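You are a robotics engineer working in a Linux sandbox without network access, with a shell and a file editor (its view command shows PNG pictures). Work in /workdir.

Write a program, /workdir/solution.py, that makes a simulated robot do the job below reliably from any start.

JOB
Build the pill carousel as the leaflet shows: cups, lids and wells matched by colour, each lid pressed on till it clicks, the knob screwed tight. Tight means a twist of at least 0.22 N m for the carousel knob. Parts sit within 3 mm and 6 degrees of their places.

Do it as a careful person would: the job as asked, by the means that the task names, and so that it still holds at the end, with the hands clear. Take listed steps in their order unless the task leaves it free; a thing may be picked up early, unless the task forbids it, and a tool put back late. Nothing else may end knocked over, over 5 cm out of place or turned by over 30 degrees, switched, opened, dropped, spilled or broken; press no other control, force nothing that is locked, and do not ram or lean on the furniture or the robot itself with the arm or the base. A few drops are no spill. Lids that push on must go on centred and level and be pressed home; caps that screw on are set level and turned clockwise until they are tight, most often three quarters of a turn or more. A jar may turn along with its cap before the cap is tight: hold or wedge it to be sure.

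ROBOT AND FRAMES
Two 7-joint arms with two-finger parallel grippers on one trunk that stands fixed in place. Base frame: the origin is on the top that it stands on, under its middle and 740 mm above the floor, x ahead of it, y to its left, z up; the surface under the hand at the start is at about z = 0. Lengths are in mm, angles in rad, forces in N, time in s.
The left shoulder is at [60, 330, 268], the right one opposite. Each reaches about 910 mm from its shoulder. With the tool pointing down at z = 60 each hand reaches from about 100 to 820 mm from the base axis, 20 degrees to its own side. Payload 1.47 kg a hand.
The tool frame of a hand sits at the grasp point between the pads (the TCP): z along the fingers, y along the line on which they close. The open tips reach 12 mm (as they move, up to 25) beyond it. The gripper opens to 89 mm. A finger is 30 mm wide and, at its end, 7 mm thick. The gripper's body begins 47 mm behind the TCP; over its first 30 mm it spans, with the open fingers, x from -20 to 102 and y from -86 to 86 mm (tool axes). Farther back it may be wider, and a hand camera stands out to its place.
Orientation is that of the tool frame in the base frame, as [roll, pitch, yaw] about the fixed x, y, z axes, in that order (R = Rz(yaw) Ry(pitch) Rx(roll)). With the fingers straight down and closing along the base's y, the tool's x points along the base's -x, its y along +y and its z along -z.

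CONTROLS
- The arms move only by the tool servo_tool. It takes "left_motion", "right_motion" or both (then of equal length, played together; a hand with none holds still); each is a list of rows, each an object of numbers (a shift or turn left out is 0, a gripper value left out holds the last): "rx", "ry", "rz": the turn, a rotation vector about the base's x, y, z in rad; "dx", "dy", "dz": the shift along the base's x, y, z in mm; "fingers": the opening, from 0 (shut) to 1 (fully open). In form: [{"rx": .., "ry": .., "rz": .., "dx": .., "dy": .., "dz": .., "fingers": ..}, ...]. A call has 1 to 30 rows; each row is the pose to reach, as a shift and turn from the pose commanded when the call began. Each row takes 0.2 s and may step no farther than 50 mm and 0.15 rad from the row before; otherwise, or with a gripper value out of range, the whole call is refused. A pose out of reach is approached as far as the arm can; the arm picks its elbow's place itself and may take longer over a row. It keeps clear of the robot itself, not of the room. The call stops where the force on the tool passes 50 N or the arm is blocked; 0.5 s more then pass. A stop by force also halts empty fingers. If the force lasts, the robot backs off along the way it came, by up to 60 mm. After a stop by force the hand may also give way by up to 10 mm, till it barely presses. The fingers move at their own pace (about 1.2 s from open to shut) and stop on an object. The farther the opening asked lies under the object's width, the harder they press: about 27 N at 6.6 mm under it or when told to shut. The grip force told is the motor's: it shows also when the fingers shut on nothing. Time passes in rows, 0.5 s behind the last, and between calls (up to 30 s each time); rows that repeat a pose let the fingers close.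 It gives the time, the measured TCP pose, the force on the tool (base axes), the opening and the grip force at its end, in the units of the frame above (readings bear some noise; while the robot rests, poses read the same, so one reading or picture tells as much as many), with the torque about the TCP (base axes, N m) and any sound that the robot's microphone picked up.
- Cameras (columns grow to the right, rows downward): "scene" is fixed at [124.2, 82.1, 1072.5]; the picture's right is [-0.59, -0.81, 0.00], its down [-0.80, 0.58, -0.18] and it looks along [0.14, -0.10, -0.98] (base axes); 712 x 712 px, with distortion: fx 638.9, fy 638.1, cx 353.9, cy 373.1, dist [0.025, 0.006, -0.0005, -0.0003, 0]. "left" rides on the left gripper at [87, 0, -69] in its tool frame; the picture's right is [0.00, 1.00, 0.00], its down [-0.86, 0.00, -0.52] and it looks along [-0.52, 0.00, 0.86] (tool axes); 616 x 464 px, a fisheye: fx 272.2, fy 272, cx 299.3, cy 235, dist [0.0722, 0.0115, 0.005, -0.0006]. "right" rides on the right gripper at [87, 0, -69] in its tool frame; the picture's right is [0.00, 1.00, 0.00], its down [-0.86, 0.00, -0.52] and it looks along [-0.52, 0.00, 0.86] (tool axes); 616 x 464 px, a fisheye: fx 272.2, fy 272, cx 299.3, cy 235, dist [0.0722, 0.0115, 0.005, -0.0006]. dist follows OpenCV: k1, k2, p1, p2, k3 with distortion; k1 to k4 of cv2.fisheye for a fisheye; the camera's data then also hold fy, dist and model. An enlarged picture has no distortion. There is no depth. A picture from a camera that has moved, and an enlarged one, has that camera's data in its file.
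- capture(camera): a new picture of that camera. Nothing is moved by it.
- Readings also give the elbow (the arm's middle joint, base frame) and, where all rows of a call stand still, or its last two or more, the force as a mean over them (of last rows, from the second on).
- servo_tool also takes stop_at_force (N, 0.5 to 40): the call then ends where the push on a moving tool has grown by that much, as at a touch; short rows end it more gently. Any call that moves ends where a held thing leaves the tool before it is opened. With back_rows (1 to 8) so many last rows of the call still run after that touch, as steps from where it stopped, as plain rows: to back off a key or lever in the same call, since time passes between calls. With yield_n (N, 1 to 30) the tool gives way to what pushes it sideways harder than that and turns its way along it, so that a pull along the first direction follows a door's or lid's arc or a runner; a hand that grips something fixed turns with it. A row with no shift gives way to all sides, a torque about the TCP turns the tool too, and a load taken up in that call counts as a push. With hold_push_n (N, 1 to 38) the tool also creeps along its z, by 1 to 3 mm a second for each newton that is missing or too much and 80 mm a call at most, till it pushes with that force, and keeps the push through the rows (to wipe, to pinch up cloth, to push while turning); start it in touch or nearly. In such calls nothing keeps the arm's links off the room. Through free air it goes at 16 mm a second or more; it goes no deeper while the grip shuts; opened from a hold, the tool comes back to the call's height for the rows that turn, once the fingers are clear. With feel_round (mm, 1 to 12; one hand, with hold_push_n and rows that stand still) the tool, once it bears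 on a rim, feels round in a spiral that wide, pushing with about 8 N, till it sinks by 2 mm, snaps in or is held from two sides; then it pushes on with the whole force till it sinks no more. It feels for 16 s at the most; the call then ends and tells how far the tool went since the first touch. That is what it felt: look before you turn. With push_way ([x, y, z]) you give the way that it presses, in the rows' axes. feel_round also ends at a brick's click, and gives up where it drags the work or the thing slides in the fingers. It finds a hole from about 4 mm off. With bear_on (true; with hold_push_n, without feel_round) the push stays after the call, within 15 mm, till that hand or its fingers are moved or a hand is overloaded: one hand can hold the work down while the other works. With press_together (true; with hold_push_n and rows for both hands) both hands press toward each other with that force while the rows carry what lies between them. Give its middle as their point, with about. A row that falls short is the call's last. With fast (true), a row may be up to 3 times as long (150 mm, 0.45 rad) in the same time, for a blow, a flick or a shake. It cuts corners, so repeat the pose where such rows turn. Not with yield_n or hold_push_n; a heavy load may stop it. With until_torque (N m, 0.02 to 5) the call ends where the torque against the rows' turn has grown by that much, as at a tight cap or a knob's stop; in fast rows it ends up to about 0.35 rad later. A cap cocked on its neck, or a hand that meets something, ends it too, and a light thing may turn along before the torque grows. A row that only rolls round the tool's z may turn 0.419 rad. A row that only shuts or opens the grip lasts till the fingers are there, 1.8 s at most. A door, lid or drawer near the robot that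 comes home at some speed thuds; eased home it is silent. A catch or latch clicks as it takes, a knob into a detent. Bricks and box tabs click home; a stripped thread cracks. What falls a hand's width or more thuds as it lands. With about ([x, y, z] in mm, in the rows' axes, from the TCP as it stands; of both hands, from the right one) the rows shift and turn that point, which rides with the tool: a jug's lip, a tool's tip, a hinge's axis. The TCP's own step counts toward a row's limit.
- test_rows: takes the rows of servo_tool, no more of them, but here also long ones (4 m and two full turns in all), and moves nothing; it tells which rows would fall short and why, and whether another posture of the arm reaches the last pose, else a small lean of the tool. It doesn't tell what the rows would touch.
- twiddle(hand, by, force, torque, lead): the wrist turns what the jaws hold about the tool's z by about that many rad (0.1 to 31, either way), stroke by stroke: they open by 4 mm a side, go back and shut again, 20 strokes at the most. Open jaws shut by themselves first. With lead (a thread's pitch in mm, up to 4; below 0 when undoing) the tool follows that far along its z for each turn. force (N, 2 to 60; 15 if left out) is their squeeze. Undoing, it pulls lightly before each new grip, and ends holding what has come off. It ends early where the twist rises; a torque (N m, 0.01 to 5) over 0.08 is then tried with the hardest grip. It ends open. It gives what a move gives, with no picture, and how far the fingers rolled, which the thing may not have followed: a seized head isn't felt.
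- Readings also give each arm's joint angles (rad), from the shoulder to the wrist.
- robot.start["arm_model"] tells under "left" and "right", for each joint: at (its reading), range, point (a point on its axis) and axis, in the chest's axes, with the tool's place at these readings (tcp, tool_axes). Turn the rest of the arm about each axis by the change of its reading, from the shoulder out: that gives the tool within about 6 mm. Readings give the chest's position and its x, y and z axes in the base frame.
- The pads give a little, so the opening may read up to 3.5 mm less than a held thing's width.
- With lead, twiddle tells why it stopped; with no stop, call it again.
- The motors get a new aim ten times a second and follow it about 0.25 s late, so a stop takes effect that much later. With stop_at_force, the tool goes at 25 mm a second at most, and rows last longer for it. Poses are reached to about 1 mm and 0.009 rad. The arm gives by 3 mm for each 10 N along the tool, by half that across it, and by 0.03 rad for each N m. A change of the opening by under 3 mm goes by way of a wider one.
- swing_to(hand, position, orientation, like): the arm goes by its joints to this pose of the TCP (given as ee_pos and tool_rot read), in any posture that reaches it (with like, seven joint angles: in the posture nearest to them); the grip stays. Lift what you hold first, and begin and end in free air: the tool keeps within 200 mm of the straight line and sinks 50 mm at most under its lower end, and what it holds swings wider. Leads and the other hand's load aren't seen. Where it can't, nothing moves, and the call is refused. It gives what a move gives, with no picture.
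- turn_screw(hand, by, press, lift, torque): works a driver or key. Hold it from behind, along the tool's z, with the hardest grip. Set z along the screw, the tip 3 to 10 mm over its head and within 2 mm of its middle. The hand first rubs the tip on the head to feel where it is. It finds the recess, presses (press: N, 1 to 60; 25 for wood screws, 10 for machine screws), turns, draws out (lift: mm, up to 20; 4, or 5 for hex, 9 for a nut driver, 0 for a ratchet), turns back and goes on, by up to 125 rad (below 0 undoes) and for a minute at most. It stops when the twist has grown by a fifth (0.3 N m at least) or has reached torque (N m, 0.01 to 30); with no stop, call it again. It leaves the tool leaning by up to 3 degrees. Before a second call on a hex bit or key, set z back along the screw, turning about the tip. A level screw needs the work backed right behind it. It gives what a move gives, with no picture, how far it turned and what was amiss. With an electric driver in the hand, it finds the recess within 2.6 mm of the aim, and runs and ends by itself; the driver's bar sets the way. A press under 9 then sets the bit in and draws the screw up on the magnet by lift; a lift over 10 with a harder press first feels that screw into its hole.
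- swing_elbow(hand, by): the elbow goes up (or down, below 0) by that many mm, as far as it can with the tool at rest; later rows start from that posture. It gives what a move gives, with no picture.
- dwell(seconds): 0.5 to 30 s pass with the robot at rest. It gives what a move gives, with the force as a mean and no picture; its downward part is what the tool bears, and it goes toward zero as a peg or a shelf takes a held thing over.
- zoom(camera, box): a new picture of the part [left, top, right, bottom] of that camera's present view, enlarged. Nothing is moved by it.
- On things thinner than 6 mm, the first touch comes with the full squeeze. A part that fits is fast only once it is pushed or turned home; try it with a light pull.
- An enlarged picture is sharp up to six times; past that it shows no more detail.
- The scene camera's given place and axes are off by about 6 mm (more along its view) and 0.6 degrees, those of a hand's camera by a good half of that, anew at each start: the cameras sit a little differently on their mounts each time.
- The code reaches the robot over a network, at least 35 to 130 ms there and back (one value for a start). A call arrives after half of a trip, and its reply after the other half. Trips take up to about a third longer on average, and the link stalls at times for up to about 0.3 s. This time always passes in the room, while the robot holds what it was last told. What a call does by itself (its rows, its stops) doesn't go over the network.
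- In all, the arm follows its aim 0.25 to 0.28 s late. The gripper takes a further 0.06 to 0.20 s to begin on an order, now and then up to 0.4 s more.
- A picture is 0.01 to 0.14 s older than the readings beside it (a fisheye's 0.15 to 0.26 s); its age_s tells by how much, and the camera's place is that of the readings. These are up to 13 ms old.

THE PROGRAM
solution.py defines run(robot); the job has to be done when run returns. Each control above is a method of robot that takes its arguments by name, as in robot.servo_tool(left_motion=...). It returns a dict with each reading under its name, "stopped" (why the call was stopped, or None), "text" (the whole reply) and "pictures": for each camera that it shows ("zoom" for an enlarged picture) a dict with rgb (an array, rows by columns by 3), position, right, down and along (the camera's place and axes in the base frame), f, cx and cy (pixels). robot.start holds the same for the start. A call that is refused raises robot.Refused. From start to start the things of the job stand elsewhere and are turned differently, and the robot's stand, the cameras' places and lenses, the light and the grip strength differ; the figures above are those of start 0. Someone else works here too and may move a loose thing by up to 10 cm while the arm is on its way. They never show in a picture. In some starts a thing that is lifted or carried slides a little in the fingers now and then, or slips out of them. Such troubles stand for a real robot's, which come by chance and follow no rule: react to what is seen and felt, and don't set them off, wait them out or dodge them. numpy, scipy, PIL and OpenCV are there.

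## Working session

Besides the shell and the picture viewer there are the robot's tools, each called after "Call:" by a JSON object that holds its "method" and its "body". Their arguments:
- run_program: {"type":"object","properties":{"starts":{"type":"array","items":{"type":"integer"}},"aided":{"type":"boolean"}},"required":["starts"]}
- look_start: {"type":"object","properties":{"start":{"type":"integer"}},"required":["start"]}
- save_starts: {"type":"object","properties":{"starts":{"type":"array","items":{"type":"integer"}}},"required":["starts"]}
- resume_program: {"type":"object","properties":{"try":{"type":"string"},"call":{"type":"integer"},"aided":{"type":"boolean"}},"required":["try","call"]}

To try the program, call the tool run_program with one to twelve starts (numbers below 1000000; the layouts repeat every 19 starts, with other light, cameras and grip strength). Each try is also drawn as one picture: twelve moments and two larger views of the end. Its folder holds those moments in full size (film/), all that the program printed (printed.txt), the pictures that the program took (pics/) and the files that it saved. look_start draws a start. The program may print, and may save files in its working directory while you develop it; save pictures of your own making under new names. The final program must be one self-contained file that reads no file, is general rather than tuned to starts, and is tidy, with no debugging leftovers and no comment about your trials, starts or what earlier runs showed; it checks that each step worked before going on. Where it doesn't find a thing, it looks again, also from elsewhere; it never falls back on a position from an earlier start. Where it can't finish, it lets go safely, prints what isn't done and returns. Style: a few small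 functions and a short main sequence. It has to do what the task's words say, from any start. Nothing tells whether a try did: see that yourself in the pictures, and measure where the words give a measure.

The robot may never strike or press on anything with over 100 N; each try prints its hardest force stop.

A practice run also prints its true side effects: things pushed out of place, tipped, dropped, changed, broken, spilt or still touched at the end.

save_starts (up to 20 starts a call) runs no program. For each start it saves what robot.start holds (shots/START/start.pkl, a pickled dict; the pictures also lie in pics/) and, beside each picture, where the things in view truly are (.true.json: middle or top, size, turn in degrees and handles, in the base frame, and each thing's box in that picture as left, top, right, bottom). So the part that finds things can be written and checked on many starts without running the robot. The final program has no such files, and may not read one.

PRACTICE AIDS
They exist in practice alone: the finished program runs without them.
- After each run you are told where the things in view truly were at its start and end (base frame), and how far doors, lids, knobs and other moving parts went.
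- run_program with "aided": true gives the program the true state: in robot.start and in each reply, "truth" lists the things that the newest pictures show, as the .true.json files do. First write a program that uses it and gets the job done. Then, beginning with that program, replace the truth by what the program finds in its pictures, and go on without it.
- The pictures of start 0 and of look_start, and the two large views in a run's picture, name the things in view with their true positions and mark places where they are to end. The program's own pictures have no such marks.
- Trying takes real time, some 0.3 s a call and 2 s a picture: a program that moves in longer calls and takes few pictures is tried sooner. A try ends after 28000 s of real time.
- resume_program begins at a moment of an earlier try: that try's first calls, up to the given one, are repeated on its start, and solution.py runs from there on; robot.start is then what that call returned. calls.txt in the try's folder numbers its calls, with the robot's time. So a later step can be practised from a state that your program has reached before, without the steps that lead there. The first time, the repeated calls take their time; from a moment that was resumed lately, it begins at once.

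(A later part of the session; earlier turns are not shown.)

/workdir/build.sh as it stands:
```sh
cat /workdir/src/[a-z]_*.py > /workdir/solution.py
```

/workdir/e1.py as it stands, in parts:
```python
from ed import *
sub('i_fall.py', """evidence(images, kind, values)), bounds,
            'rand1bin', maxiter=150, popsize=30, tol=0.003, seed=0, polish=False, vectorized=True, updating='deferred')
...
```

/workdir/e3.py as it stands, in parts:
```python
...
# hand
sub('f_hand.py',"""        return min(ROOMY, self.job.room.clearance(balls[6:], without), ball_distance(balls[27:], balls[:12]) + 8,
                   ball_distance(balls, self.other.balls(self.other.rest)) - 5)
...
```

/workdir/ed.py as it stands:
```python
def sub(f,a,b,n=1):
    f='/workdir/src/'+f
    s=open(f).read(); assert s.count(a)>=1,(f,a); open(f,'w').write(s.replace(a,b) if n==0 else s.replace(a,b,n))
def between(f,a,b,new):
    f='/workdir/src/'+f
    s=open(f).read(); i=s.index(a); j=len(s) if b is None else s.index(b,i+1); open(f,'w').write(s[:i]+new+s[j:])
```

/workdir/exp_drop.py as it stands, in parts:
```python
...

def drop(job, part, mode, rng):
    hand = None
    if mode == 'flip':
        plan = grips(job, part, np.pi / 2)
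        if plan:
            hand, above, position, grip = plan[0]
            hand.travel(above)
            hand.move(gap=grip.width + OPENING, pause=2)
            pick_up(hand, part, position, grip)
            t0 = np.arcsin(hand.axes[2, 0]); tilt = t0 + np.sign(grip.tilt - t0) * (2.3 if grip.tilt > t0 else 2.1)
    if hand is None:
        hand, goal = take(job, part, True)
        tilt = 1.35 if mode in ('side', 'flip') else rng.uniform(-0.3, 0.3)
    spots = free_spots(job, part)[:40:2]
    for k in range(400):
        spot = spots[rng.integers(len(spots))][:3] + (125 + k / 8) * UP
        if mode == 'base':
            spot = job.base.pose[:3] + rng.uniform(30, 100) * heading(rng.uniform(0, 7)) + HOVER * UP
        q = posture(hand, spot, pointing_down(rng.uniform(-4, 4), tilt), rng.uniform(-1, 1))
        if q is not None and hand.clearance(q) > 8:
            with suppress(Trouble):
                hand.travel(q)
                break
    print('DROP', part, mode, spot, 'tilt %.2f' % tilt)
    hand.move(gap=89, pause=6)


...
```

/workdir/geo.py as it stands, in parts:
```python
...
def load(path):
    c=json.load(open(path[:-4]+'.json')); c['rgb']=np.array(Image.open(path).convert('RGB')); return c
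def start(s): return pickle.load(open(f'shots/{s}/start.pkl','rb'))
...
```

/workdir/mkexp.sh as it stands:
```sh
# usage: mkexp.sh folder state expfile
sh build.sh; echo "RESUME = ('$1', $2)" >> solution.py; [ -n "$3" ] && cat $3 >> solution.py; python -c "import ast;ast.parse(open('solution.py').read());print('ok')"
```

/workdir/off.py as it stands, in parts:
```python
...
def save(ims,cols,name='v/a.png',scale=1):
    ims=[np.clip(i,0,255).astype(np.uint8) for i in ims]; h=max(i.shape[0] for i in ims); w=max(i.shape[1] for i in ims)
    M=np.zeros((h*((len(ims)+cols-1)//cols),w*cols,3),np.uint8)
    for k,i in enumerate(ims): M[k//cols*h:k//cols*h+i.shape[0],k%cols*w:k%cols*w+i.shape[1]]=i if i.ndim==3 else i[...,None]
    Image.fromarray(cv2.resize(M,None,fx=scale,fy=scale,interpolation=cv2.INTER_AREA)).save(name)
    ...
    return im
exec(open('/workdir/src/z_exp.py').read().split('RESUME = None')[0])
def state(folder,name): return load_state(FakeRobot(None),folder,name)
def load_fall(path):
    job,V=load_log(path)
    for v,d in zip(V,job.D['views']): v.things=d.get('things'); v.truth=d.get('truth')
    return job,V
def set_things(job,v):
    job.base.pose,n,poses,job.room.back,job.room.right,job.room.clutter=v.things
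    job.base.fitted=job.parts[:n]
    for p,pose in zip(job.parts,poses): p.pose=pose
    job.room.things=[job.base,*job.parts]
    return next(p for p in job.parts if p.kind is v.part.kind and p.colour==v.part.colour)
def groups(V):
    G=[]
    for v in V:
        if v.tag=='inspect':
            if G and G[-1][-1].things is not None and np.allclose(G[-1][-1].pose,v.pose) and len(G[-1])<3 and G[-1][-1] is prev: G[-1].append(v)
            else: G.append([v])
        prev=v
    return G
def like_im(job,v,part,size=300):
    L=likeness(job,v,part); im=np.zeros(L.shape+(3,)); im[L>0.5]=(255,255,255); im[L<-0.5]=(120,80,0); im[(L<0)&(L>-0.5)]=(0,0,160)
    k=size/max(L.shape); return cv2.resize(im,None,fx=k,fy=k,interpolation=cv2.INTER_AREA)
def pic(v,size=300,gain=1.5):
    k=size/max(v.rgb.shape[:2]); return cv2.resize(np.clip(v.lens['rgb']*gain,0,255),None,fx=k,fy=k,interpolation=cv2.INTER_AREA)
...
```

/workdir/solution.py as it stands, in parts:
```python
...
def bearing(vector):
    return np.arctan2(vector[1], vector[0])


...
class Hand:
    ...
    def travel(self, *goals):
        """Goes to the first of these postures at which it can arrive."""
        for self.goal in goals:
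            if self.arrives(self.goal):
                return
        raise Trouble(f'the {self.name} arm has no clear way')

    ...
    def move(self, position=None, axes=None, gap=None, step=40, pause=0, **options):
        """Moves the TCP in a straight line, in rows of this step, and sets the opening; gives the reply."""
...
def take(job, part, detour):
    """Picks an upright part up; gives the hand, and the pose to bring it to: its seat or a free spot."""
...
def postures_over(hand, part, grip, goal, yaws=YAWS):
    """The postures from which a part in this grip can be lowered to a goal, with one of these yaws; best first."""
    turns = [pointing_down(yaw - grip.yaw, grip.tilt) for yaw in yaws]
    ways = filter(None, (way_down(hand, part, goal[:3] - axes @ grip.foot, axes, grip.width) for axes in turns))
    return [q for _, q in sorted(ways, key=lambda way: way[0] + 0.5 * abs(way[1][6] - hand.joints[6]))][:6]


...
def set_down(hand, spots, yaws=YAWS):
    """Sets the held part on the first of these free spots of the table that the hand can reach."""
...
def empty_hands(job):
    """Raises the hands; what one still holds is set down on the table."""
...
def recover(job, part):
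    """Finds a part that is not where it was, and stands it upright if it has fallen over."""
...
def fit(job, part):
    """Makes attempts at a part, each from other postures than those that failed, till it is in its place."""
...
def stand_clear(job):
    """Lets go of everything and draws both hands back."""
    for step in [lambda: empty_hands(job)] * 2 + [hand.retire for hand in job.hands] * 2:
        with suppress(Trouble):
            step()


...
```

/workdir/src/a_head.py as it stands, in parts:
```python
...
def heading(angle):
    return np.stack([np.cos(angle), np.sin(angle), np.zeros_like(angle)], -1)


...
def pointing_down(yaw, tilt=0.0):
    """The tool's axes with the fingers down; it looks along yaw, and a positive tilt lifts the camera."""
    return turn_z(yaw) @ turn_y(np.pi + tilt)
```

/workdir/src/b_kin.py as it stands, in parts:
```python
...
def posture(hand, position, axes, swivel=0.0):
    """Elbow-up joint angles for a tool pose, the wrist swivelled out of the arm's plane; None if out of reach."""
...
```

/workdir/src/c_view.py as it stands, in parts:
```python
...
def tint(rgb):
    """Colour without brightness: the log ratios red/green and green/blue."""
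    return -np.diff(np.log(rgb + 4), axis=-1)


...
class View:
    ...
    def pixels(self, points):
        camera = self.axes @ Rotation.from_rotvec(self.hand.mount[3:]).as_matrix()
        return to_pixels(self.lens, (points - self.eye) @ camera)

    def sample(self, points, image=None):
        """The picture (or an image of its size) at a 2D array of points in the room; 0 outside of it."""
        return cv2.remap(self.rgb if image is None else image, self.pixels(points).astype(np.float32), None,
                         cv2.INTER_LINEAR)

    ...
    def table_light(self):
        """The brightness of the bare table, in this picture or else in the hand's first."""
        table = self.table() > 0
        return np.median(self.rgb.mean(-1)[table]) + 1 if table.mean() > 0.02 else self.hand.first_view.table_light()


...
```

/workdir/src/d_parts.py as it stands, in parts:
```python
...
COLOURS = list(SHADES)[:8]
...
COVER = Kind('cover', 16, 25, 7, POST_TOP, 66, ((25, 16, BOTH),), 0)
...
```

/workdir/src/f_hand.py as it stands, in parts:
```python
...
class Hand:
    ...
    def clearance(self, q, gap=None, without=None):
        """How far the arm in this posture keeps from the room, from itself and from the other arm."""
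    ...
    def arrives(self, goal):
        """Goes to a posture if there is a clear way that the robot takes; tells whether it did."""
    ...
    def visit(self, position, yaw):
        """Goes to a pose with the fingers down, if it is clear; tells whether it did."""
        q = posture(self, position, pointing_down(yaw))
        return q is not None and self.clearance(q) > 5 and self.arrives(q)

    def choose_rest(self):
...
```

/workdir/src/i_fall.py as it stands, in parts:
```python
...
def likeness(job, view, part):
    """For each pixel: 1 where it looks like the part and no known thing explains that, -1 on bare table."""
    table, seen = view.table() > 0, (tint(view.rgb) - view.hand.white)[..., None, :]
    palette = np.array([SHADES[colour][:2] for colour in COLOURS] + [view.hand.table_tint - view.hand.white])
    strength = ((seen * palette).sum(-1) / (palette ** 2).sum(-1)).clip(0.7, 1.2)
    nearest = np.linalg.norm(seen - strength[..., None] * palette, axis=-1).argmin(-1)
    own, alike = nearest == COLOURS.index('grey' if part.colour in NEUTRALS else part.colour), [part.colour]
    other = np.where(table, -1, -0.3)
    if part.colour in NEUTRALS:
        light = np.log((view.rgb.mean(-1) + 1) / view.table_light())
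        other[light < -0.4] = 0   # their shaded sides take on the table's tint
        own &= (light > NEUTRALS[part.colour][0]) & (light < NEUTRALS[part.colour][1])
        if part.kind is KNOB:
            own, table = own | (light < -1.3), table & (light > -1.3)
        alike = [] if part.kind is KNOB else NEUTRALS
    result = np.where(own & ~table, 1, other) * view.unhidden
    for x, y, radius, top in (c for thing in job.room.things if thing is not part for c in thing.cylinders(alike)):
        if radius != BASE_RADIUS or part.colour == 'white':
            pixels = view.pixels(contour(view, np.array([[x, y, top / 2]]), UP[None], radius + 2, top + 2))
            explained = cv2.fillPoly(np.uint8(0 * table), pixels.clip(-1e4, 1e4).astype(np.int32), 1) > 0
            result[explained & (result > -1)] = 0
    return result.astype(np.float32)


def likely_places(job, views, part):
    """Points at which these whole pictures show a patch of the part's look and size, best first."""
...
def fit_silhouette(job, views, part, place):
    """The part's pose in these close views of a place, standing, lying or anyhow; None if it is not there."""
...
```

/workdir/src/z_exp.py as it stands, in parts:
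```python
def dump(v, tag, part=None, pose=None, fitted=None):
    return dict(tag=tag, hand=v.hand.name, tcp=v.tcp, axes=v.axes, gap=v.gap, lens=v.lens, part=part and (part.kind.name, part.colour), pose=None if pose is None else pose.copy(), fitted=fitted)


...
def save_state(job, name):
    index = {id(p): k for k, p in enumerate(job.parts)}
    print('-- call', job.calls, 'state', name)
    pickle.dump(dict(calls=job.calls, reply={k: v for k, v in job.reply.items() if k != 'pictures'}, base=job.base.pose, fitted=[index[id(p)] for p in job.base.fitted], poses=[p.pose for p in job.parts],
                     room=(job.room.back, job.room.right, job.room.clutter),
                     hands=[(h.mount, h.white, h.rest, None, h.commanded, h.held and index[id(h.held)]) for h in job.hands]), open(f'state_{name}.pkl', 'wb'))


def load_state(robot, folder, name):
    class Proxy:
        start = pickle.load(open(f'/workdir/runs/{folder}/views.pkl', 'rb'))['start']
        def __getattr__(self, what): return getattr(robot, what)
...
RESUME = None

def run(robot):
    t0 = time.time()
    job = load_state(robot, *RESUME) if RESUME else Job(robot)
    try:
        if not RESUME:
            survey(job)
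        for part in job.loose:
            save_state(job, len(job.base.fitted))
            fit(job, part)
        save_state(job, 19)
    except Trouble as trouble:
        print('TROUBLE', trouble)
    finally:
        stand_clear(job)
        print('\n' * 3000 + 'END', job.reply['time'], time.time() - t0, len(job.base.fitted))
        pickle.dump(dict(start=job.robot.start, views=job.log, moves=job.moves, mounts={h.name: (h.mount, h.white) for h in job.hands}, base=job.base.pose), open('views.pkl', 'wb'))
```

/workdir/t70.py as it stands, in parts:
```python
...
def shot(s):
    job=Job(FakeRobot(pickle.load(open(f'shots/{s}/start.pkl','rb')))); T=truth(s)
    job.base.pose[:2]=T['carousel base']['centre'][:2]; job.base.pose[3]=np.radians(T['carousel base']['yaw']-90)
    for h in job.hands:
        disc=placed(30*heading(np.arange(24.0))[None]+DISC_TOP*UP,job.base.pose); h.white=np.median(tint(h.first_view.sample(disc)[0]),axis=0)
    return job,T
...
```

```bash
cd /workdir; cat > e7.py <<'EOF'
from ed import *
sub('i_fall.py','''            own, table = own | (light < -1.3), table & (light > -1.3)
''','''            own, table = own | (light < -1.3), table & (light > -1.3)
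        if part.kind is COVER:   # the table shows through it, with about half of its tint
            own = (np.linalg.norm(seen[..., 0, :] - 0.43 * palette[-1], axis=-1) < 0.11) & (abs(light) < 0.7)
''')
sub('f_hand.py','''        """Goes to a pose with the fingers down, if it is clear; tells whether it did."""
        q = posture(self, position, pointing_down(yaw))
        return q is not None and self.clearance(q) > 5 and self.arrives(q)
''','''        """Goes to a pose with the fingers down, if it is clear and ahead of the robot; tells whether it did."""
        q = posture(self, position, pointing_down(yaw))
        return position[0] > 0 and q is not None and self.clearance(q) > 5 and self.arrives(q)
''')
EOF
python e7.py; cat > t71.py <<'EOF'
from t70 import *
import io,contextlib
ims=[]
for s in sorted(map(int,os.listdir('shots'))):
    job,T=shot(s); cover=job.parts[17]; c=np.r_[T['carousel cover']['centre'][:2],2.]; out=[]
    ring=c+np.multiply.outer(np.arange(45,85,5),heading(np.arange(0,6.28,0.1))); V=[h.first_view for h in job.hands]
    job.room.things=[job.base]; job.room.clutter=job.room.clutter[:0]
    for v in V:
        L=likeness(job,v,cover); seen=v.sample(ring,v.unhidden)>0; l=v.sample(ring,L)[seen]
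        out.append('own %.2f mean %5.2f light %5.2f'%((l>0.5).mean(),l.mean(),np.log(np.median(v.sample(ring)[seen].mean(-1))/v.table_light())))
        if s in(136,122): ims+=[pic(v,400),like_im(job,v,cover,400)]
    buf=io.StringIO()
    with contextlib.redirect_stdout(buf): P=likely_places(job,V,cover)
    import re
    print(s,' | '.join(out),[round(np.linalg.norm((p-c)[:2])) for p in P[:3]],re.findall(r'\((0\.\d+)',buf.getvalue())[:3],flush=True)
save(ims,4,'v/a.png')
EOF
OMP_NUM_THREADS=1 python t71.py
```

```text
0 own 0.87 mean  0.79 light  0.07 | own 0.90 mean  0.80 light -0.01 [38] ['0.23']
1 own 0.87 mean  0.76 light  0.07 | own 0.90 mean  0.80 light  0.02 [40] ['0.26']
2 own 0.90 mean  0.83 light  0.06 | own 0.91 mean  0.83 light -0.02 [31] ['0.24']
3 own 0.87 mean  0.74 light  0.05 | own 0.88 mean  0.79 light -0.01 [38] ['0.27']
4 own 0.88 mean  0.78 light  0.00 | own 0.90 mean  0.82 light -0.02 [34] ['0.3']
5 own 0.90 mean  0.85 light  0.04 | own 0.91 mean  0.82 light -0.04 [33] ['0.28']
6 own 0.89 mean  0.81 light  0.01 | own 0.89 mean  0.80 light -0.02 [33, 142] ['0.29', '0.13']
7 own 0.89 mean  0.81 light -0.13 | own 0.86 mean  0.75 light -0.17 [21, 109, 109] ['0.34', '0.18', '0.15']
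8 own 0.84 mean  0.70 light  0.01 | own 0.90 mean  0.80 light -0.09 [36] ['0.27']
9 own 0.88 mean  0.81 light  0.05 | own 0.90 mean  0.80 light -0.03 [39] ['0.25']
10 own 0.88 mean  0.78 light  0.08 | own 0.89 mean  0.78 light  0.01 [32] ['0.31']
11 own 0.83 mean  0.69 light  0.11 | own 0.91 mean  0.84 light  0.06 [28, 144] ['0.28', '0.14']
12 own 0.83 mean  0.73 light  0.01 | own 0.87 mean  0.77 light -0.07 [31] ['0.29']
13 own 0.85 mean  0.75 light  0.06 | own 0.88 mean  0.78 light  0.03 [31] ['0.28']
14 own 0.96 mean  0.94 light  0.13 | own 0.88 mean  0.77 light  0.07 [38] ['0.28']
15 own 0.88 mean  0.78 light  0.13 | own 0.89 mean  0.78 light  0.03 [21] ['0.23']
16 own 0.83 mean  0.74 light -0.06 | own 0.87 mean  0.75 light -0.16 [34] ['0.32']
17 own 0.83 mean  0.76 light  0.22 | own 0.88 mean  0.76 light -0.09 [22] ['0.23']
18 own 0.89 mean  0.79 light -0.03 | own 0.89 mean  0.82 light -0.04 [33] ['0.26']
119 own 0.88 mean  0.79 light -0.11 | own 0.88 mean  0.77 light -0.12 [36] ['0.28']
120 own 0.87 mean  0.77 light  0.01 | own 0.89 mean  0.81 light -0.04 [30, 141] ['0.32', '0.14']
122 own 0.85 mean  0.77 light -0.03 | own 0.88 mean  0.78 light -0.10 [28] ['0.3']
124 own 0.89 mean  0.81 light -0.03 | own 0.88 mean  0.79 light -0.13 [27] ['0.33']
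125 own 0.93 mean  0.86 light  0.03 | own 0.89 mean  0.80 light -0.03 [26] ['0.3']
126 own 0.91 mean  0.84 light -0.00 | own 0.90 mean  0.81 light -0.07 [39] ['0.22']
128 own 0.88 mean  0.80 light  0.13 | own 0.87 mean  0.75 light  0.08 [33] ['0.26']
132 own 0.88 mean  0.79 light  0.05 | own 0.88 mean  0.78 light -0.02 [39] ['0.29']
136 own 0.87 mean  0.75 light  0.01 | own 0.90 mean  0.81 light -0.00 [38] ['0.26']
149 own 0.88 mean  0.78 light  0.00 | own 0.88 mean  0.76 light -0.09 [36] ['0.3']
150 own 0.89 mean  0.80 light  0.04 | own 0.90 mean  0.81 light  0.00 [22] ['0.21']
178 own 0.92 mean  0.86 light -0.10 | own 0.87 mean  0.78 light -0.15 [23, 109, 109] ['0.32', '0.19', '0.17']
```

Call:
{"method": "save_starts", "body": {"starts": [131,130,159,123]}}

```text
shots/131: start.pkl, pics/000_scene.true.json, pics/000_right.true.json, pics/000_left.true.json
shots/130: start.pkl, pics/000_scene.true.json, pics/000_right.true.json, pics/000_left.true.json
shots/159: start.pkl, pics/000_scene.true.json, pics/000_right.true.json, pics/000_left.true.json
shots/123: start.pkl, pics/000_scene.true.json, pics/000_right.true.json, pics/000_left.true.json
```

```bash
cd /workdir; python - <<'EOF'
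from ed import *
sub('z_exp.py','''pickle.load(open(f'/workdir/runs/{folder}/views.pkl', 'rb'))['start']''','''pickle.load(open(f'/workdir/shots/{folder.split("start")[1]}/start.pkl', 'rb'))''')
EOF
python - <<'EOF'
s=open('/workdir/exp_drop.py').read()
head=s[:s.index('def drop(')]
open('/workdir/exp_cover.py','w').write(head+'''
def run(robot):
    class Proxy:
        last = None
        def __getattr__(self, what):
            f = getattr(robot, what)
            if what not in ('zoom', 'capture'): return f
            def g(**k):
                r = f(**k); self.last = r.get('truth'); return r
            return g
    t0 = time.time()
    job = load_state(Proxy(), *RESUME)
    part = job.parts[17]
    toward = bearing(part.pose[:3] - job.base.pose[:3])
    try:
        for offset in OFFSETS:
            hand, goal = take(job, part, True)
            if goal[2] == 0:
                set_down(hand, [goal])
                hand, _ = take(job, part, False)
            spot = job.base.pose[:3] + offset * heading(toward)
            hand.travel(*postures_over(hand, part, hand.grip, np.r_[spot[:2], 105, 0, 0, 0]))
            print('DROP', offset, spot, 'call', job.calls)
            with suppress(Trouble):
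                hand.move(gap=89, pause=6)
            hand.move(gap=0)
            save_state(job, f'drop{offset}')
            for job.failures in range(3):
                try:
                    empty_hands(job)
                    recover(job, part)
                    break
                except Trouble as trouble:
                    print('FAILED', trouble)
            else:
                return
            print('RECOVERED', offset, part.pose, job.reply['time'], time.time() - t0)
        fit(job, part)
    except Trouble as trouble:
        print('TROUBLE', trouble)
    finally:
        stand_clear(job)
        print('\\n' * 3000 + 'END', job.reply['time'], time.time() - t0, len(job.base.fitted))
        pickle.dump(dict(start=job.robot.start, views=job.log, moves=job.moves, mounts={h.name: (h.mount, h.white) for h in job.hands}, base=job.base.pose), open('views.pkl', 'wb'))
''')
EOF
sh mkexp.sh 048_start131 17 exp_cover.py; echo "OFFSETS = 250, 160, 110, 50" >> solution.py; grep -h "state 17" runs/048_start*/printed.txt
```

```text
ok
-- call 429 state 17
-- call 432 state 17
-- call 376 state 17
-- call 504 state 17
```

Call:
{"method": "resume_program", "body": {"try": "048_start131", "call": 376, "aided": true}}

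```text
start 131: the program ran to its end; ended at 823 s after 41 calls; force stops 0; side effects: none; picture: runs/052_start131/film.png
truly, at the start (base frame, mm): carousel base middle [333.0, -258.0, 50.0], turned -88.0 degrees; red pill cup middle [137.0, 45.0, 21.0], turned -140.0 degrees; orange pill cup middle [437.0, -8.0, 21.0], turned 138.0 degrees; yellow pill cup middle [319.0, -97.0, 21.0], turned -85.0 degrees; green pill cup middle [370.0, 106.0, 21.0], turned -137.0 degrees; blue pill cup middle [315.0, -24.0, 21.0], turned -141.0 degrees; purple pill cup middle [145.0, -189.0, 21.0], turned -121.0 degrees; pink pill cup middle [407.0, -72.0, 21.0], turned -179.0 degrees; grey pill cup middle [208.0, -27.0, 21.0], turned -26.0 degrees; spacer sleeve middle [419.0, -404.0, 26.0], turned 54.0 degrees; carousel cover middle [616.0, 16.0, 13.0], turned 145.0 degrees; red cup lid middle [360.0, -423.0, 7.0], turned -102.0 degrees; orange cup lid middle [356.0, -585.0, 7.0], turned -71.0 degrees; yellow cup lid middle [463.0, -529.0, 7.0], turned 107.0 degrees; green cup lid middle [292.0, -435.0, 7.0], turned 155.0 degrees; blue cup lid middle [139.0, -561.0, 7.0], turned -153.0 degrees
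truly, at the end (base frame, mm): carousel base middle [333.0, -258.0, 50.0], turned -88.0 degrees; red pill cup middle [265.0, -261.0, 35.0], turned 112.0 degrees; orange pill cup middle [284.0, -212.0, 35.0], turned -174.0 degrees; yellow pill cup middle [330.0, -189.0, 35.0], turned -45.0 degrees; green pill cup middle [380.0, -207.0, 35.0], turned -137.0 degrees; blue pill cup middle [402.0, -255.0, 35.0], turned 99.0 degrees; purple pill cup middle [384.0, -304.0, 35.0], turned -162.0 degrees; pink pill cup middle [336.0, -326.0, 35.0], turned 116.0 degrees; grey pill cup middle [288.0, -307.0, 35.0], turned -25.0 degrees; spacer sleeve middle [334.0, -258.0, 40.0], turned 84.0 degrees; carousel cover middle [487.0, -87.0, 13.0], turned 138.0 degrees; red cup lid middle [265.0, -261.0, 53.0], turned 0.0 degrees; orange cup lid middle [284.0, -212.0, 53.0], turned 9.0 degrees; yellow cup lid middle [330.0, -189.0, 53.0], turned -172.0 degrees; green cup lid middle [380.0, -207.0, 53.0], turned 145.0 degrees; blue cup lid middle [402.0, -255.0, 53.0], turned 18.0 degrees



























































































































































































































































































































































































































































































































































































































































































































































































































































































































































































































































































































































































































































































































































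









































































































































































































































































































































































































































































































































































































































































































































































































































































































































































































































































































































































































END 822.7 95.63600277900696 17
```

```bash
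cd /workdir; grep -v '^$' runs/052_start131/printed.txt | cut -c1-260
```

```text
757 take the white cover right [615.61  15.67   0.     2.92   0.     0.  ] (0.98, 0.16) tilt 0.00 gap 31.2 grip Grip(foot=array([-0.23,  0.  , 31.3 ]), yaw=np.float64(5.934119456780721), tilt=np.float64(1.9125973680919115e-17), width=32)
DROP 250 [511.61 -82.85   0.  ] call 388
   > 764.1 servo_tool heard: thud
-- call 390 state drop250
  places [(0.39, array([522., -88.,  12.])), (0.23, array([ 482., -128.,   40.])), (0.15, array([ 482., -128.,   70.])), (0.12, array([418., 276.,  12.]))]
  silhouette the white cover 3 [510.36 -81.61   0.     0.     0.  ] [1.64 1.64] inside 0.23 beside 0.00 support 0.71
     hollow 0.249
     hollow 0.000
  TRUTH inspect {'name': 'carousel cover', 'centre': [509.0, -83.0, 13.0], 'yaw': 145.0, 'tilt': 0, 'foot_top_z': [0.0, 25.0]}
  FOUND middle [510.36 -81.61   2.25] lean 0 toward 0
RECOVERED 250 [510.36 -81.61   0.     0.     0.     0.  ] 788.7 64.32800698280334
817 take the white cover right [509.08 -82.85   0.     2.92   0.     0.  ] (0.9, 0.18) tilt -0.00 gap 31.0 grip Grip(foot=array([-0.05, -0.  , 31.3 ]), yaw=np.float64(5.934119456780721), tilt=np.float64(-4.861192375847156e-16), width=32)
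TROUBLE the white cover is not in the fingers
   > 819.8 swing_to stopped (right hand): the held thing left the tool; the commanded pose is now the measured one
  DIVERTED [-0.71 -0.45  0.01  2.16  0.    1.43 -0.01] [ 0.48  0.2   0.03  1.96 -0.01  0.99  0.38]
END 822.7 95.63600277900696 17
```

View /workdir/runs/052_start131/film.png

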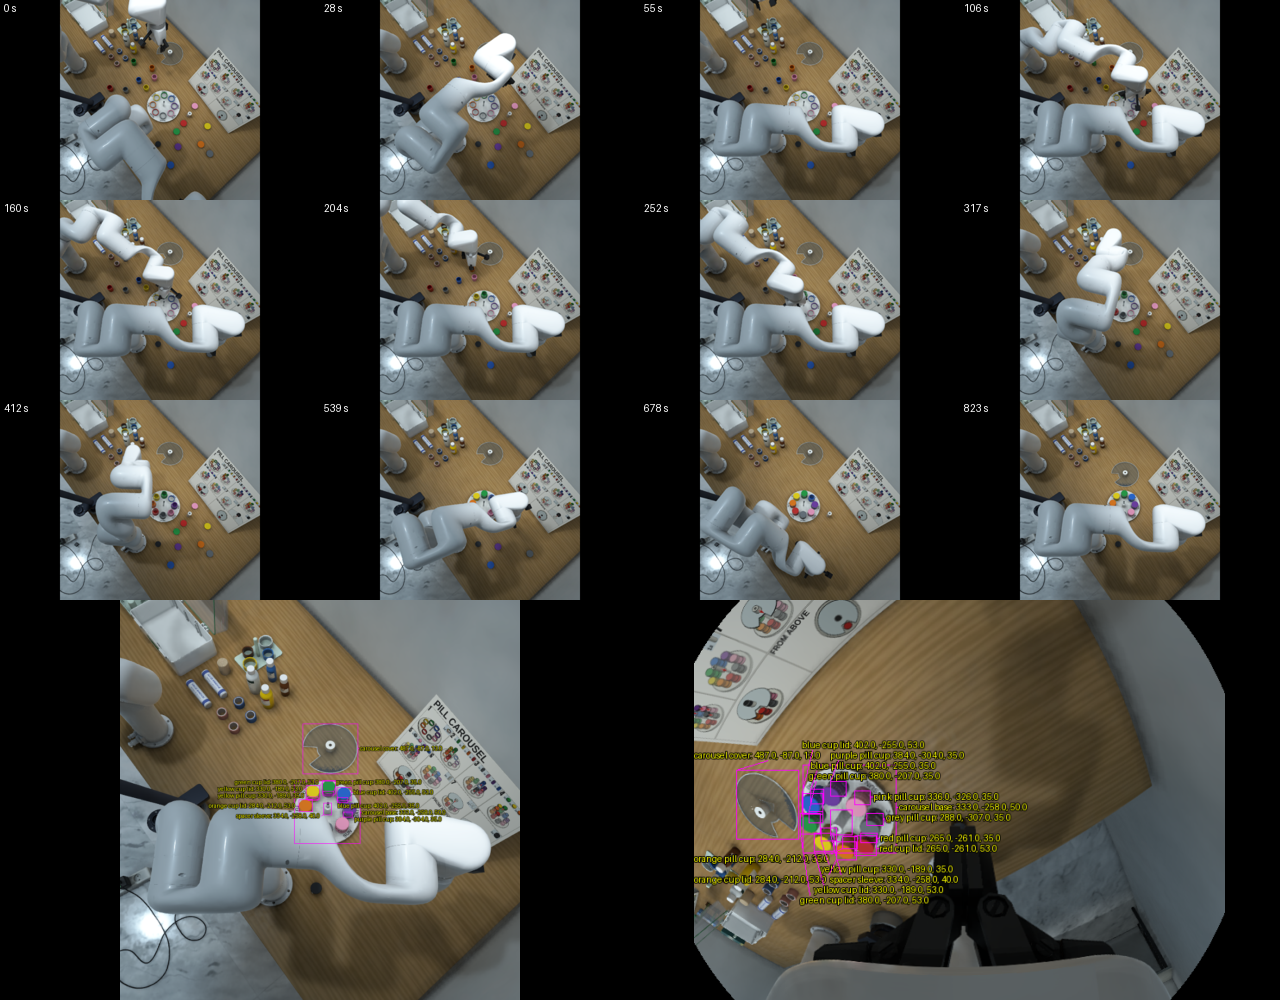

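```bash
cd /workdir; python - <<'EOF'
s=open('exp_cover.py').read()
a=s.index('            hand, goal = take(job, part, True)'); b=s.index('            save_state(job, f')
s=s[:a]+'''            try:
                hand, goal = take(job, part, True)
                if goal[2] == 0:
                    set_down(hand, [goal])
                    hand, _ = take(job, part, False)
                spot = job.base.pose[:3] + offset * heading(toward)
                hand.travel(*postures_over(hand, part, hand.grip, np.r_[spot[:2], 105, 0, 0, 0]))
                print('DROP', offset, spot, 'call', job.calls)
                with suppress(Trouble):
                    hand.move(gap=89, pause=6)
                hand.move(gap=0)
            except Trouble as trouble:
                print('REAL', trouble)
'''+s[b:]
open('exp_cover.py','w').write(s)
EOF
cat > t72.py <<'EOF'
from off import *
import sys
job,V=load_fall('runs/'+sys.argv[1]); ims=[]
for W in [groups(V)[int(k)] for k in sys.argv[2:]]:
    part=set_things(job,W[0])
    for v in W: ims+=[pic(v,260),like_im(job,v,part,260)]
    ims+=[ims[-1]*0]*(-len(ims)%6)
save(ims,6,'v/a.png')
EOF
OMP_NUM_THREADS=1 python t72.py 052_start131 0; sh mkexp.sh 048_start131 17 exp_cover.py; echo "OFFSETS = 160, 110, 50" >> solution.py
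```

```text
ok
```

View /workdir/v/a.png

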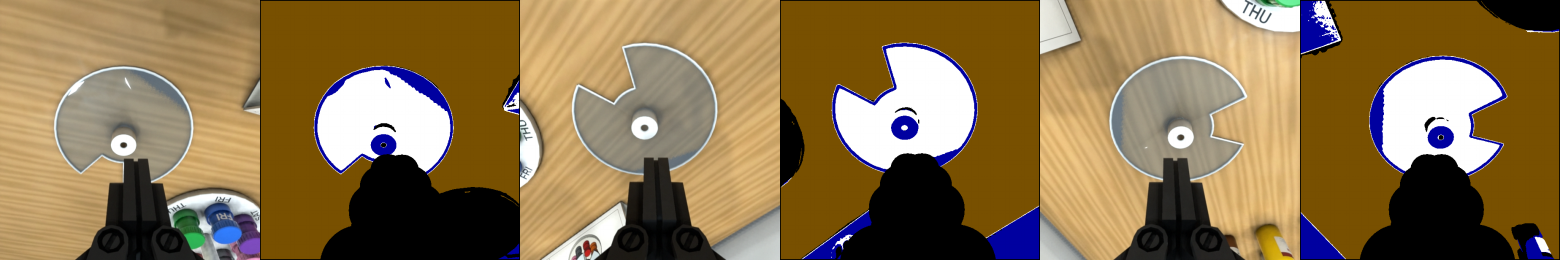

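Call:
{"method": "resume_program", "body": {"try": "048_start131", "call": 376, "aided": true}}

```text
start 131: the program ran to its end; ended at 1165 s after 235 calls; force stops 0; side effects: none; picture: runs/053_start131/film.png
truly, at the start (base frame, mm): carousel base middle [333.0, -258.0, 50.0], turned -88.0 degrees; red pill cup middle [137.0, 45.0, 21.0], turned -140.0 degrees; orange pill cup middle [437.0, -8.0, 21.0], turned 138.0 degrees; yellow pill cup middle [319.0, -97.0, 21.0], turned -85.0 degrees; green pill cup middle [370.0, 106.0, 21.0], turned -137.0 degrees; blue pill cup middle [315.0, -24.0, 21.0], turned -141.0 degrees; purple pill cup middle [145.0, -189.0, 21.0], turned -121.0 degrees; pink pill cup middle [407.0, -72.0, 21.0], turned -179.0 degrees; grey pill cup middle [208.0, -27.0, 21.0], turned -26.0 degrees; spacer sleeve middle [419.0, -404.0, 26.0], turned 54.0 degrees; carousel cover middle [616.0, 16.0, 13.0], turned 145.0 degrees; red cup lid middle [360.0, -423.0, 7.0], turned -102.0 degrees; orange cup lid middle [356.0, -585.0, 7.0], turned -71.0 degrees; yellow cup lid middle [463.0, -529.0, 7.0], turned 107.0 degrees; green cup lid middle [292.0, -435.0, 7.0], turned 155.0 degrees; blue cup lid middle [139.0, -561.0, 7.0], turned -153.0 degrees
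truly, at the end (base frame, mm): carousel base middle [333.0, -258.0, 50.0], turned -88.0 degrees; red pill cup middle [265.0, -261.0, 35.0], turned 112.0 degrees; orange pill cup middle [284.0, -212.0, 35.0], turned -174.0 degrees; yellow pill cup middle [330.0, -189.0, 35.0], turned -45.0 degrees; green pill cup middle [379.0, -208.0, 35.0], turned -139.0 degrees; blue pill cup middle [402.0, -255.0, 35.0], turned 99.0 degrees; purple pill cup middle [384.0, -304.0, 35.0], turned -162.0 degrees; pink pill cup middle [336.0, -326.0, 35.0], turned 116.0 degrees; grey pill cup middle [288.0, -307.0, 35.0], turned -25.0 degrees; spacer sleeve middle [334.0, -258.0, 40.0], turned 84.0 degrees; carousel cover middle [459.0, -146.0, 43.0], turned 149.0 degrees; red cup lid middle [265.0, -261.0, 53.0], turned 0.0 degrees; orange cup lid middle [284.0, -212.0, 53.0], turned 9.0 degrees; yellow cup lid middle [330.0, -189.0, 53.0], turned -172.0 degrees; green cup lid middle [379.0, -208.0, 53.0], turned 143.0 degrees; blue cup lid middle [402.0, -255.0, 53.0], turned 18.0 degrees


























































































































































































































































































































































































































































































































































































































































































































































































































































































































































































































































































































































































































































































































































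








































































































































































































































































































































































































































































































































































































































































































































































































































































































































































































































































































































































































END 1164.9 497.43989610671997 17
```

```bash
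cd /workdir; grep -v '^$' runs/053_start131/printed.txt | cut -c1-230 | head -40; ls -la runs/053_start131/views.pkl; OMP_NUM_THREADS=1 python t72.py 053_start131 0 1
```

```text
757 take the white cover right [615.43  15.85   0.     2.92   0.     0.  ] (0.96, 0.17) tilt 0.00 gap 31.3 grip Grip(foot=array([-0.28,  0.  , 31.5 ]), yaw=np.float64(5.934119456780721), tilt=np.float64(-4.450925793082927e-17), wi
DROP 160 [ 447.5  -146.02    0.  ] call 388
-- call 390 state drop160
  places []
  places []
  places []
  places [(0.16, array([  30., -404.,   12.])), (0.15, array([ 142., -304.,   70.]))]
  TRUTH inspect {'name': 'carousel cover', 'centre': [459.0, -146.0, 43.0], 'yaw': 149.0, 'tilt': 20, 'foot_top_z': [-13.0, 99.0]}
  silhouette the white cover 3 [  85.87 -320.94   16.75    0.42   -2.39] [-0.04  0.28] inside 0.00 beside 0.02 support 0.15
  TRUTH inspect {'name': 'carousel cover', 'centre': [459.0, -146.0, 43.0], 'yaw': 149.0, 'tilt': 20, 'foot_top_z': [-13.0, 99.0]}
  places [(0.19, array([  38., -404.,   12.])), (0.14, array([ 142., -304.,   70.]))]
FAILED the white cover is not to be found
  places []
  places []
  places []
  places [(0.17, array([  30., -404.,   12.])), (0.16, array([ 142., -304.,   70.]))]
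  TRUTH inspect {'name': 'carousel cover', 'centre': [459.0, -146.0, 43.0], 'yaw': 149.0, 'tilt': 20, 'foot_top_z': [-13.0, 99.0]}
  silhouette the white cover 2 [ 109.38 -328.5    37.79    0.29   -3.08] [0.12 0.58] inside 0.09 beside 0.04 support 0.25
  TRUTH inspect {'name': 'carousel cover', 'centre': [459.0, -146.0, 43.0], 'yaw': 149.0, 'tilt': 20, 'foot_top_z': [-13.0, 99.0]}
  places [(0.2, array([  30., -404.,   12.])), (0.17, array([ 142., -304.,   70.]))]
FAILED the white cover is not to be found
  places []
  places []
  places []
  places [(0.17, array([  30., -404.,   12.]))]
  TRUTH inspect {'name': 'carousel cover', 'centre': [459.0, -146.0, 43.0], 'yaw': 149.0, 'tilt': 20, 'foot_top_z': [-13.0, 99.0]}
  places [(0.19, array([  30., -404.,   12.]))]
FAILED the white cover is not to be found
END 1164.9 497.43989610671997 17
-rw-r--r-- 1 agent agent 65398508 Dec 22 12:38 runs/053_start131/views.pkl
```

```bash
cd /workdir; cat > t73.py <<'EOF'
from off import *
import sys
job,V=load_fall('runs/'+sys.argv[1]); ims=[]; c=np.array([459,-146,35.])
for v in [v for v in V if v.tag=='search'][:12]:
    part=set_things(job,v); x,y=v.pixels(c).astype(int); L=likeness(job,v,part)
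    if not (40<x<576 and 40<y<424): continue
    im=np.zeros(L.shape+(3,)); im[L>0.5]=255; im[L<-0.5]=(120,80,0); im[(L<0)&(L>-0.5)]=(0,0,160)
    r=int(272*150/np.linalg.norm(c-v.eye))
    for i in (v.lens['rgb']*1.5,im): ims.append(cv2.resize(np.pad(i,((r,r),(r,r),(0,0)))[y:y+2*r,x:x+2*r],(250,250)))
    p=c+np.multiply.outer(np.arange(30,60,5),heading(np.arange(0,1.6,0.1)))
    print(np.median(tint(v.sample(p)).reshape(-1,2),axis=0)-v.hand.white,np.log(np.median(v.sample(p).mean(-1))/v.table_light()))
save(ims,6,'v/a.png')
EOF
OMP_NUM_THREADS=1 python t73.py 053_start131
```

```text
[-0.01  0.02] -0.111526206
[0.02 0.07] -0.03894939
[0.   0.04] -0.032800633
[0.02 0.06] 0.13483371
[0.02 0.06] 0.07972369
[0.02 0.07] -0.02057559
[-0.    0.04] -0.13986795
[0.02 0.07] -0.017394027
[0.01 0.06] -0.08616537
```

View /workdir/v/a.png

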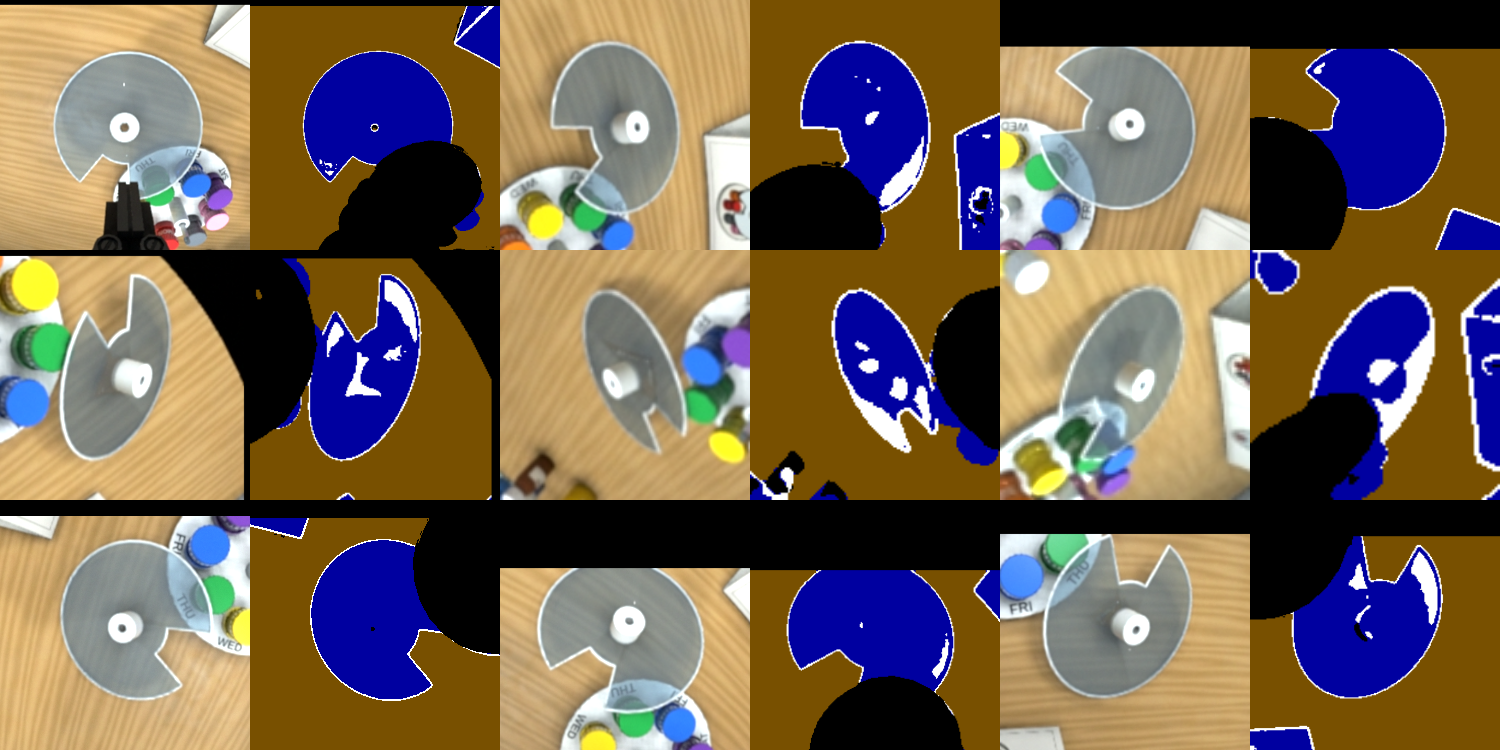

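```bash
cd /workdir; python - <<'EOF'
from ed import *
sub('i_fall.py','''        if part.kind is COVER:   # the table shows through it, with about half of its tint
            own = (np.linalg.norm(seen[..., 0, :] - 0.43 * palette[-1], axis=-1) < 0.11) & (abs(light) < 0.7)
''','''        if part.kind is COVER:   # the table's tint may show through it
            own |= (nearest == len(COLOURS)) & (light > -0.6)
''')
EOF
OMP_NUM_THREADS=1 python t71.py | cut -d'|' -f2 | cut -c30- | tr '\n' ';'; cat > t74.py <<'EOF'
from off import *
import sys
job,V=load_fall('runs/053_start131'); S=[v for v in V if v.tag=='search']; part=set_things(job,S[0])
for n in 1,5,9,20: likely_places(job,S[:n],part)
job,V=load_fall('runs/052_start131'); S=[v for v in V if v.tag=='search']; part=set_things(job,S[0]); likely_places(job,S,part)
for W in groups(V): print(fit_silhouette(job,W,set_things(job,W[0]),W[0].pose))
EOF
OMP_NUM_THREADS=1 python t74.py
```

```text
.01 [24, 510, 270] ['0.21', '0.2', '0.2'];.02 [29, 473, 239] ['0.23', '0.21', '0.2'];.02 [23, 475, 232] ['0.22', '0.19', '0.19'];.01 [30, 432, 403] ['0.27', '0.22', '0.14'];.02 [22, 440, 350] ['0.28', '0.25', '0.21'];.04 [25, 562, 308] ['0.27', '0.23', '0.2'];.02 [25, 430, 326] ['0.3', '0.2', '0.2'];.17 [17, 493, 228] ['0.34', '0.25', '0.23'];.09 [28, 547, 295] ['0.26', '0.22', '0.18'];.03 [30, 497, 222] ['0.23', '0.23', '0.18'];.01 [26, 477, 283] ['0.31', '0.23', '0.22'];.06 [23, 313, 559] ['0.28', '0.22', '0.2'];.07 [23, 494, 243] ['0.29', '0.25', '0.19'];.03 [24, 429] ['0.27', '0.25'];.07 [29, 448, 247] ['0.25', '0.23', '0.2'];.03 [12, 319, 507] ['0.24', '0.21', '0.21'];.16 [27, 498, 239] ['0.28', '0.25', '0.22'];.09 [959, 1121, 17] ['0.27', '0.26', '0.24'];.04 [25, 318, 425] ['0.25', '0.22', '0.2'];.12 [28, 311, 407] ['0.27', '0.21',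 '0.2'];.04 [21, 450, 322] ['0.33', '0.25', '0.23'];.10 [25, 547, 291] ['0.3', '0.26', '0.23'];.08 [27, 469, 222] ['0.28', '0.21', '0.19'];.13 [18, 422, 306] ['0.34', '0.24', '0.23'];.03 [22, 448, 341] ['0.3', '0.2', '0.14'];.07 [31, 522, 258] ['0.2', '0.2', '0.16'];.08 [27, 467] ['0.23', '0.21'];.03 [26, 506, 239] ['0.25', '0.25', '0.22'];.14 [4, 1103, 357] ['0.29', '0.25', '0.17'];.02 [30, 325, 346] ['0.28', '0.25', '0.24'];.00 [512, 30, 233] ['0.24', '0.24', '0.18'];.09 [30, 243, 355] ['0.27', '0.22', '0.21'];.00 [10, 568] ['0.21', '0.19'];.10 [17, 490, 382] ['0.28', '0.21', '0.2'];.15 [18, 478, 239] ['0.31', '0.23', '0.21'];  places [(0.48, array([ 458., -144.,   12.])), (0.45, array([ 466., -144.,   40.])), (0.39, array([ 478., -144.,   70.])), (0.37, array([ 614., -324.,   12.]))]
  places [(0.51, array([ 458., -144.,   12.])), (0.47, array([ 458., -148.,   40.])), (0.39, array([ 630., -340.,   12.])), (0.38, array([ 454., -148.,   70.]))]
  places [(0.5, array([ 462., -148.,   12.])), (0.46, array([ 458., -148.,   40.])), (0.39, array([ 630., -340.,   12.])), (0.37, array([ 454., -148.,   70.]))]
  places [(0.54, array([ 462., -152.,   12.])), (0.51, array([ 458., -152.,   40.])), (0.44, array([ 450., -152.,   70.])), (0.43, array([-122., -132.,   12.]))]
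  places [(0.45, array([522., -84.,  12.])), (0.41, array([ 642., -308.,   12.])), (0.24, array([ 482., -128.,   40.])), (0.15, array([342., 316.,  12.]))]
  silhouette the white cover 3 [509.99 -81.72   0.     0.     0.  ] [1.93 1.94] inside 0.65 beside 0.01 support 0.71
     hollow 0.249
     hollow 0.000
[509.99 -81.72   0.     0.     0.     0.  ]
```

```bash
cd /workdir; sed -i 's/for job.failures in range(3):/for job.failures in range(2):/' exp_cover.py; sh mkexp.sh 048_start131 17 exp_cover.py; echo "OFFSETS = 160, 110, 50" >> solution.py
```

```text
ok
```

Call:
{"method": "resume_program", "body": {"try": "048_start131", "call": 376, "aided": true}}

```text
start 131: the program ran to its end; ended at 1077 s after 166 calls; force stops 0; side effects: none; picture: runs/054_start131/film.png
truly, at the start (base frame, mm): carousel base middle [333.0, -258.0, 50.0], turned -88.0 degrees; red pill cup middle [137.0, 45.0, 21.0], turned -140.0 degrees; orange pill cup middle [437.0, -8.0, 21.0], turned 138.0 degrees; yellow pill cup middle [319.0, -97.0, 21.0], turned -85.0 degrees; green pill cup middle [370.0, 106.0, 21.0], turned -137.0 degrees; blue pill cup middle [315.0, -24.0, 21.0], turned -141.0 degrees; purple pill cup middle [145.0, -189.0, 21.0], turned -121.0 degrees; pink pill cup middle [407.0, -72.0, 21.0], turned -179.0 degrees; grey pill cup middle [208.0, -27.0, 21.0], turned -26.0 degrees; spacer sleeve middle [419.0, -404.0, 26.0], turned 54.0 degrees; carousel cover middle [616.0, 16.0, 13.0], turned 145.0 degrees; red cup lid middle [360.0, -423.0, 7.0], turned -102.0 degrees; orange cup lid middle [356.0, -585.0, 7.0], turned -71.0 degrees; yellow cup lid middle [463.0, -529.0, 7.0], turned 107.0 degrees; green cup lid middle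 [292.0, -435.0, 7.0], turned 155.0 degrees; blue cup lid middle [139.0, -561.0, 7.0], turned -153.0 degrees
truly, at the end (base frame, mm): carousel base middle [333.0, -258.0, 50.0], turned -88.0 degrees; red pill cup middle [265.0, -261.0, 35.0], turned 112.0 degrees; orange pill cup middle [284.0, -212.0, 35.0], turned -174.0 degrees; yellow pill cup middle [330.0, -189.0, 35.0], turned -45.0 degrees; green pill cup middle [379.0, -208.0, 35.0], turned -141.0 degrees; blue pill cup middle [400.0, -255.0, 35.0], turned 94.0 degrees; purple pill cup middle [384.0, -304.0, 35.0], turned -162.0 degrees; pink pill cup middle [336.0, -326.0, 35.0], turned 116.0 degrees; grey pill cup middle [288.0, -307.0, 35.0], turned -25.0 degrees; spacer sleeve middle [334.0, -258.0, 40.0], turned 84.0 degrees; carousel cover middle [334.0, -258.0, 79.0], turned 160.0 degrees; red cup lid middle [265.0, -261.0, 53.0], turned 0.0 degrees; orange cup lid middle [284.0, -212.0, 53.0], turned 9.0 degrees; yellow cup lid middle [330.0, -189.0, 53.0], turned -172.0 degrees; green cup lid middle [379.0, -208.0, 53.0], turned 141.0 degrees; blue cup lid middle [400.0, -255.0, 53.0], turned 13.0 degrees













































































































































































































































































































































































































































































































































































































































































































































































































































































































































































































































































































































































































































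






















































































































































































































































































































































































































































































































































































































































































































































































































































































































































































































































































































































































































































































































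END 1076.5 384.7492332458496 18
```

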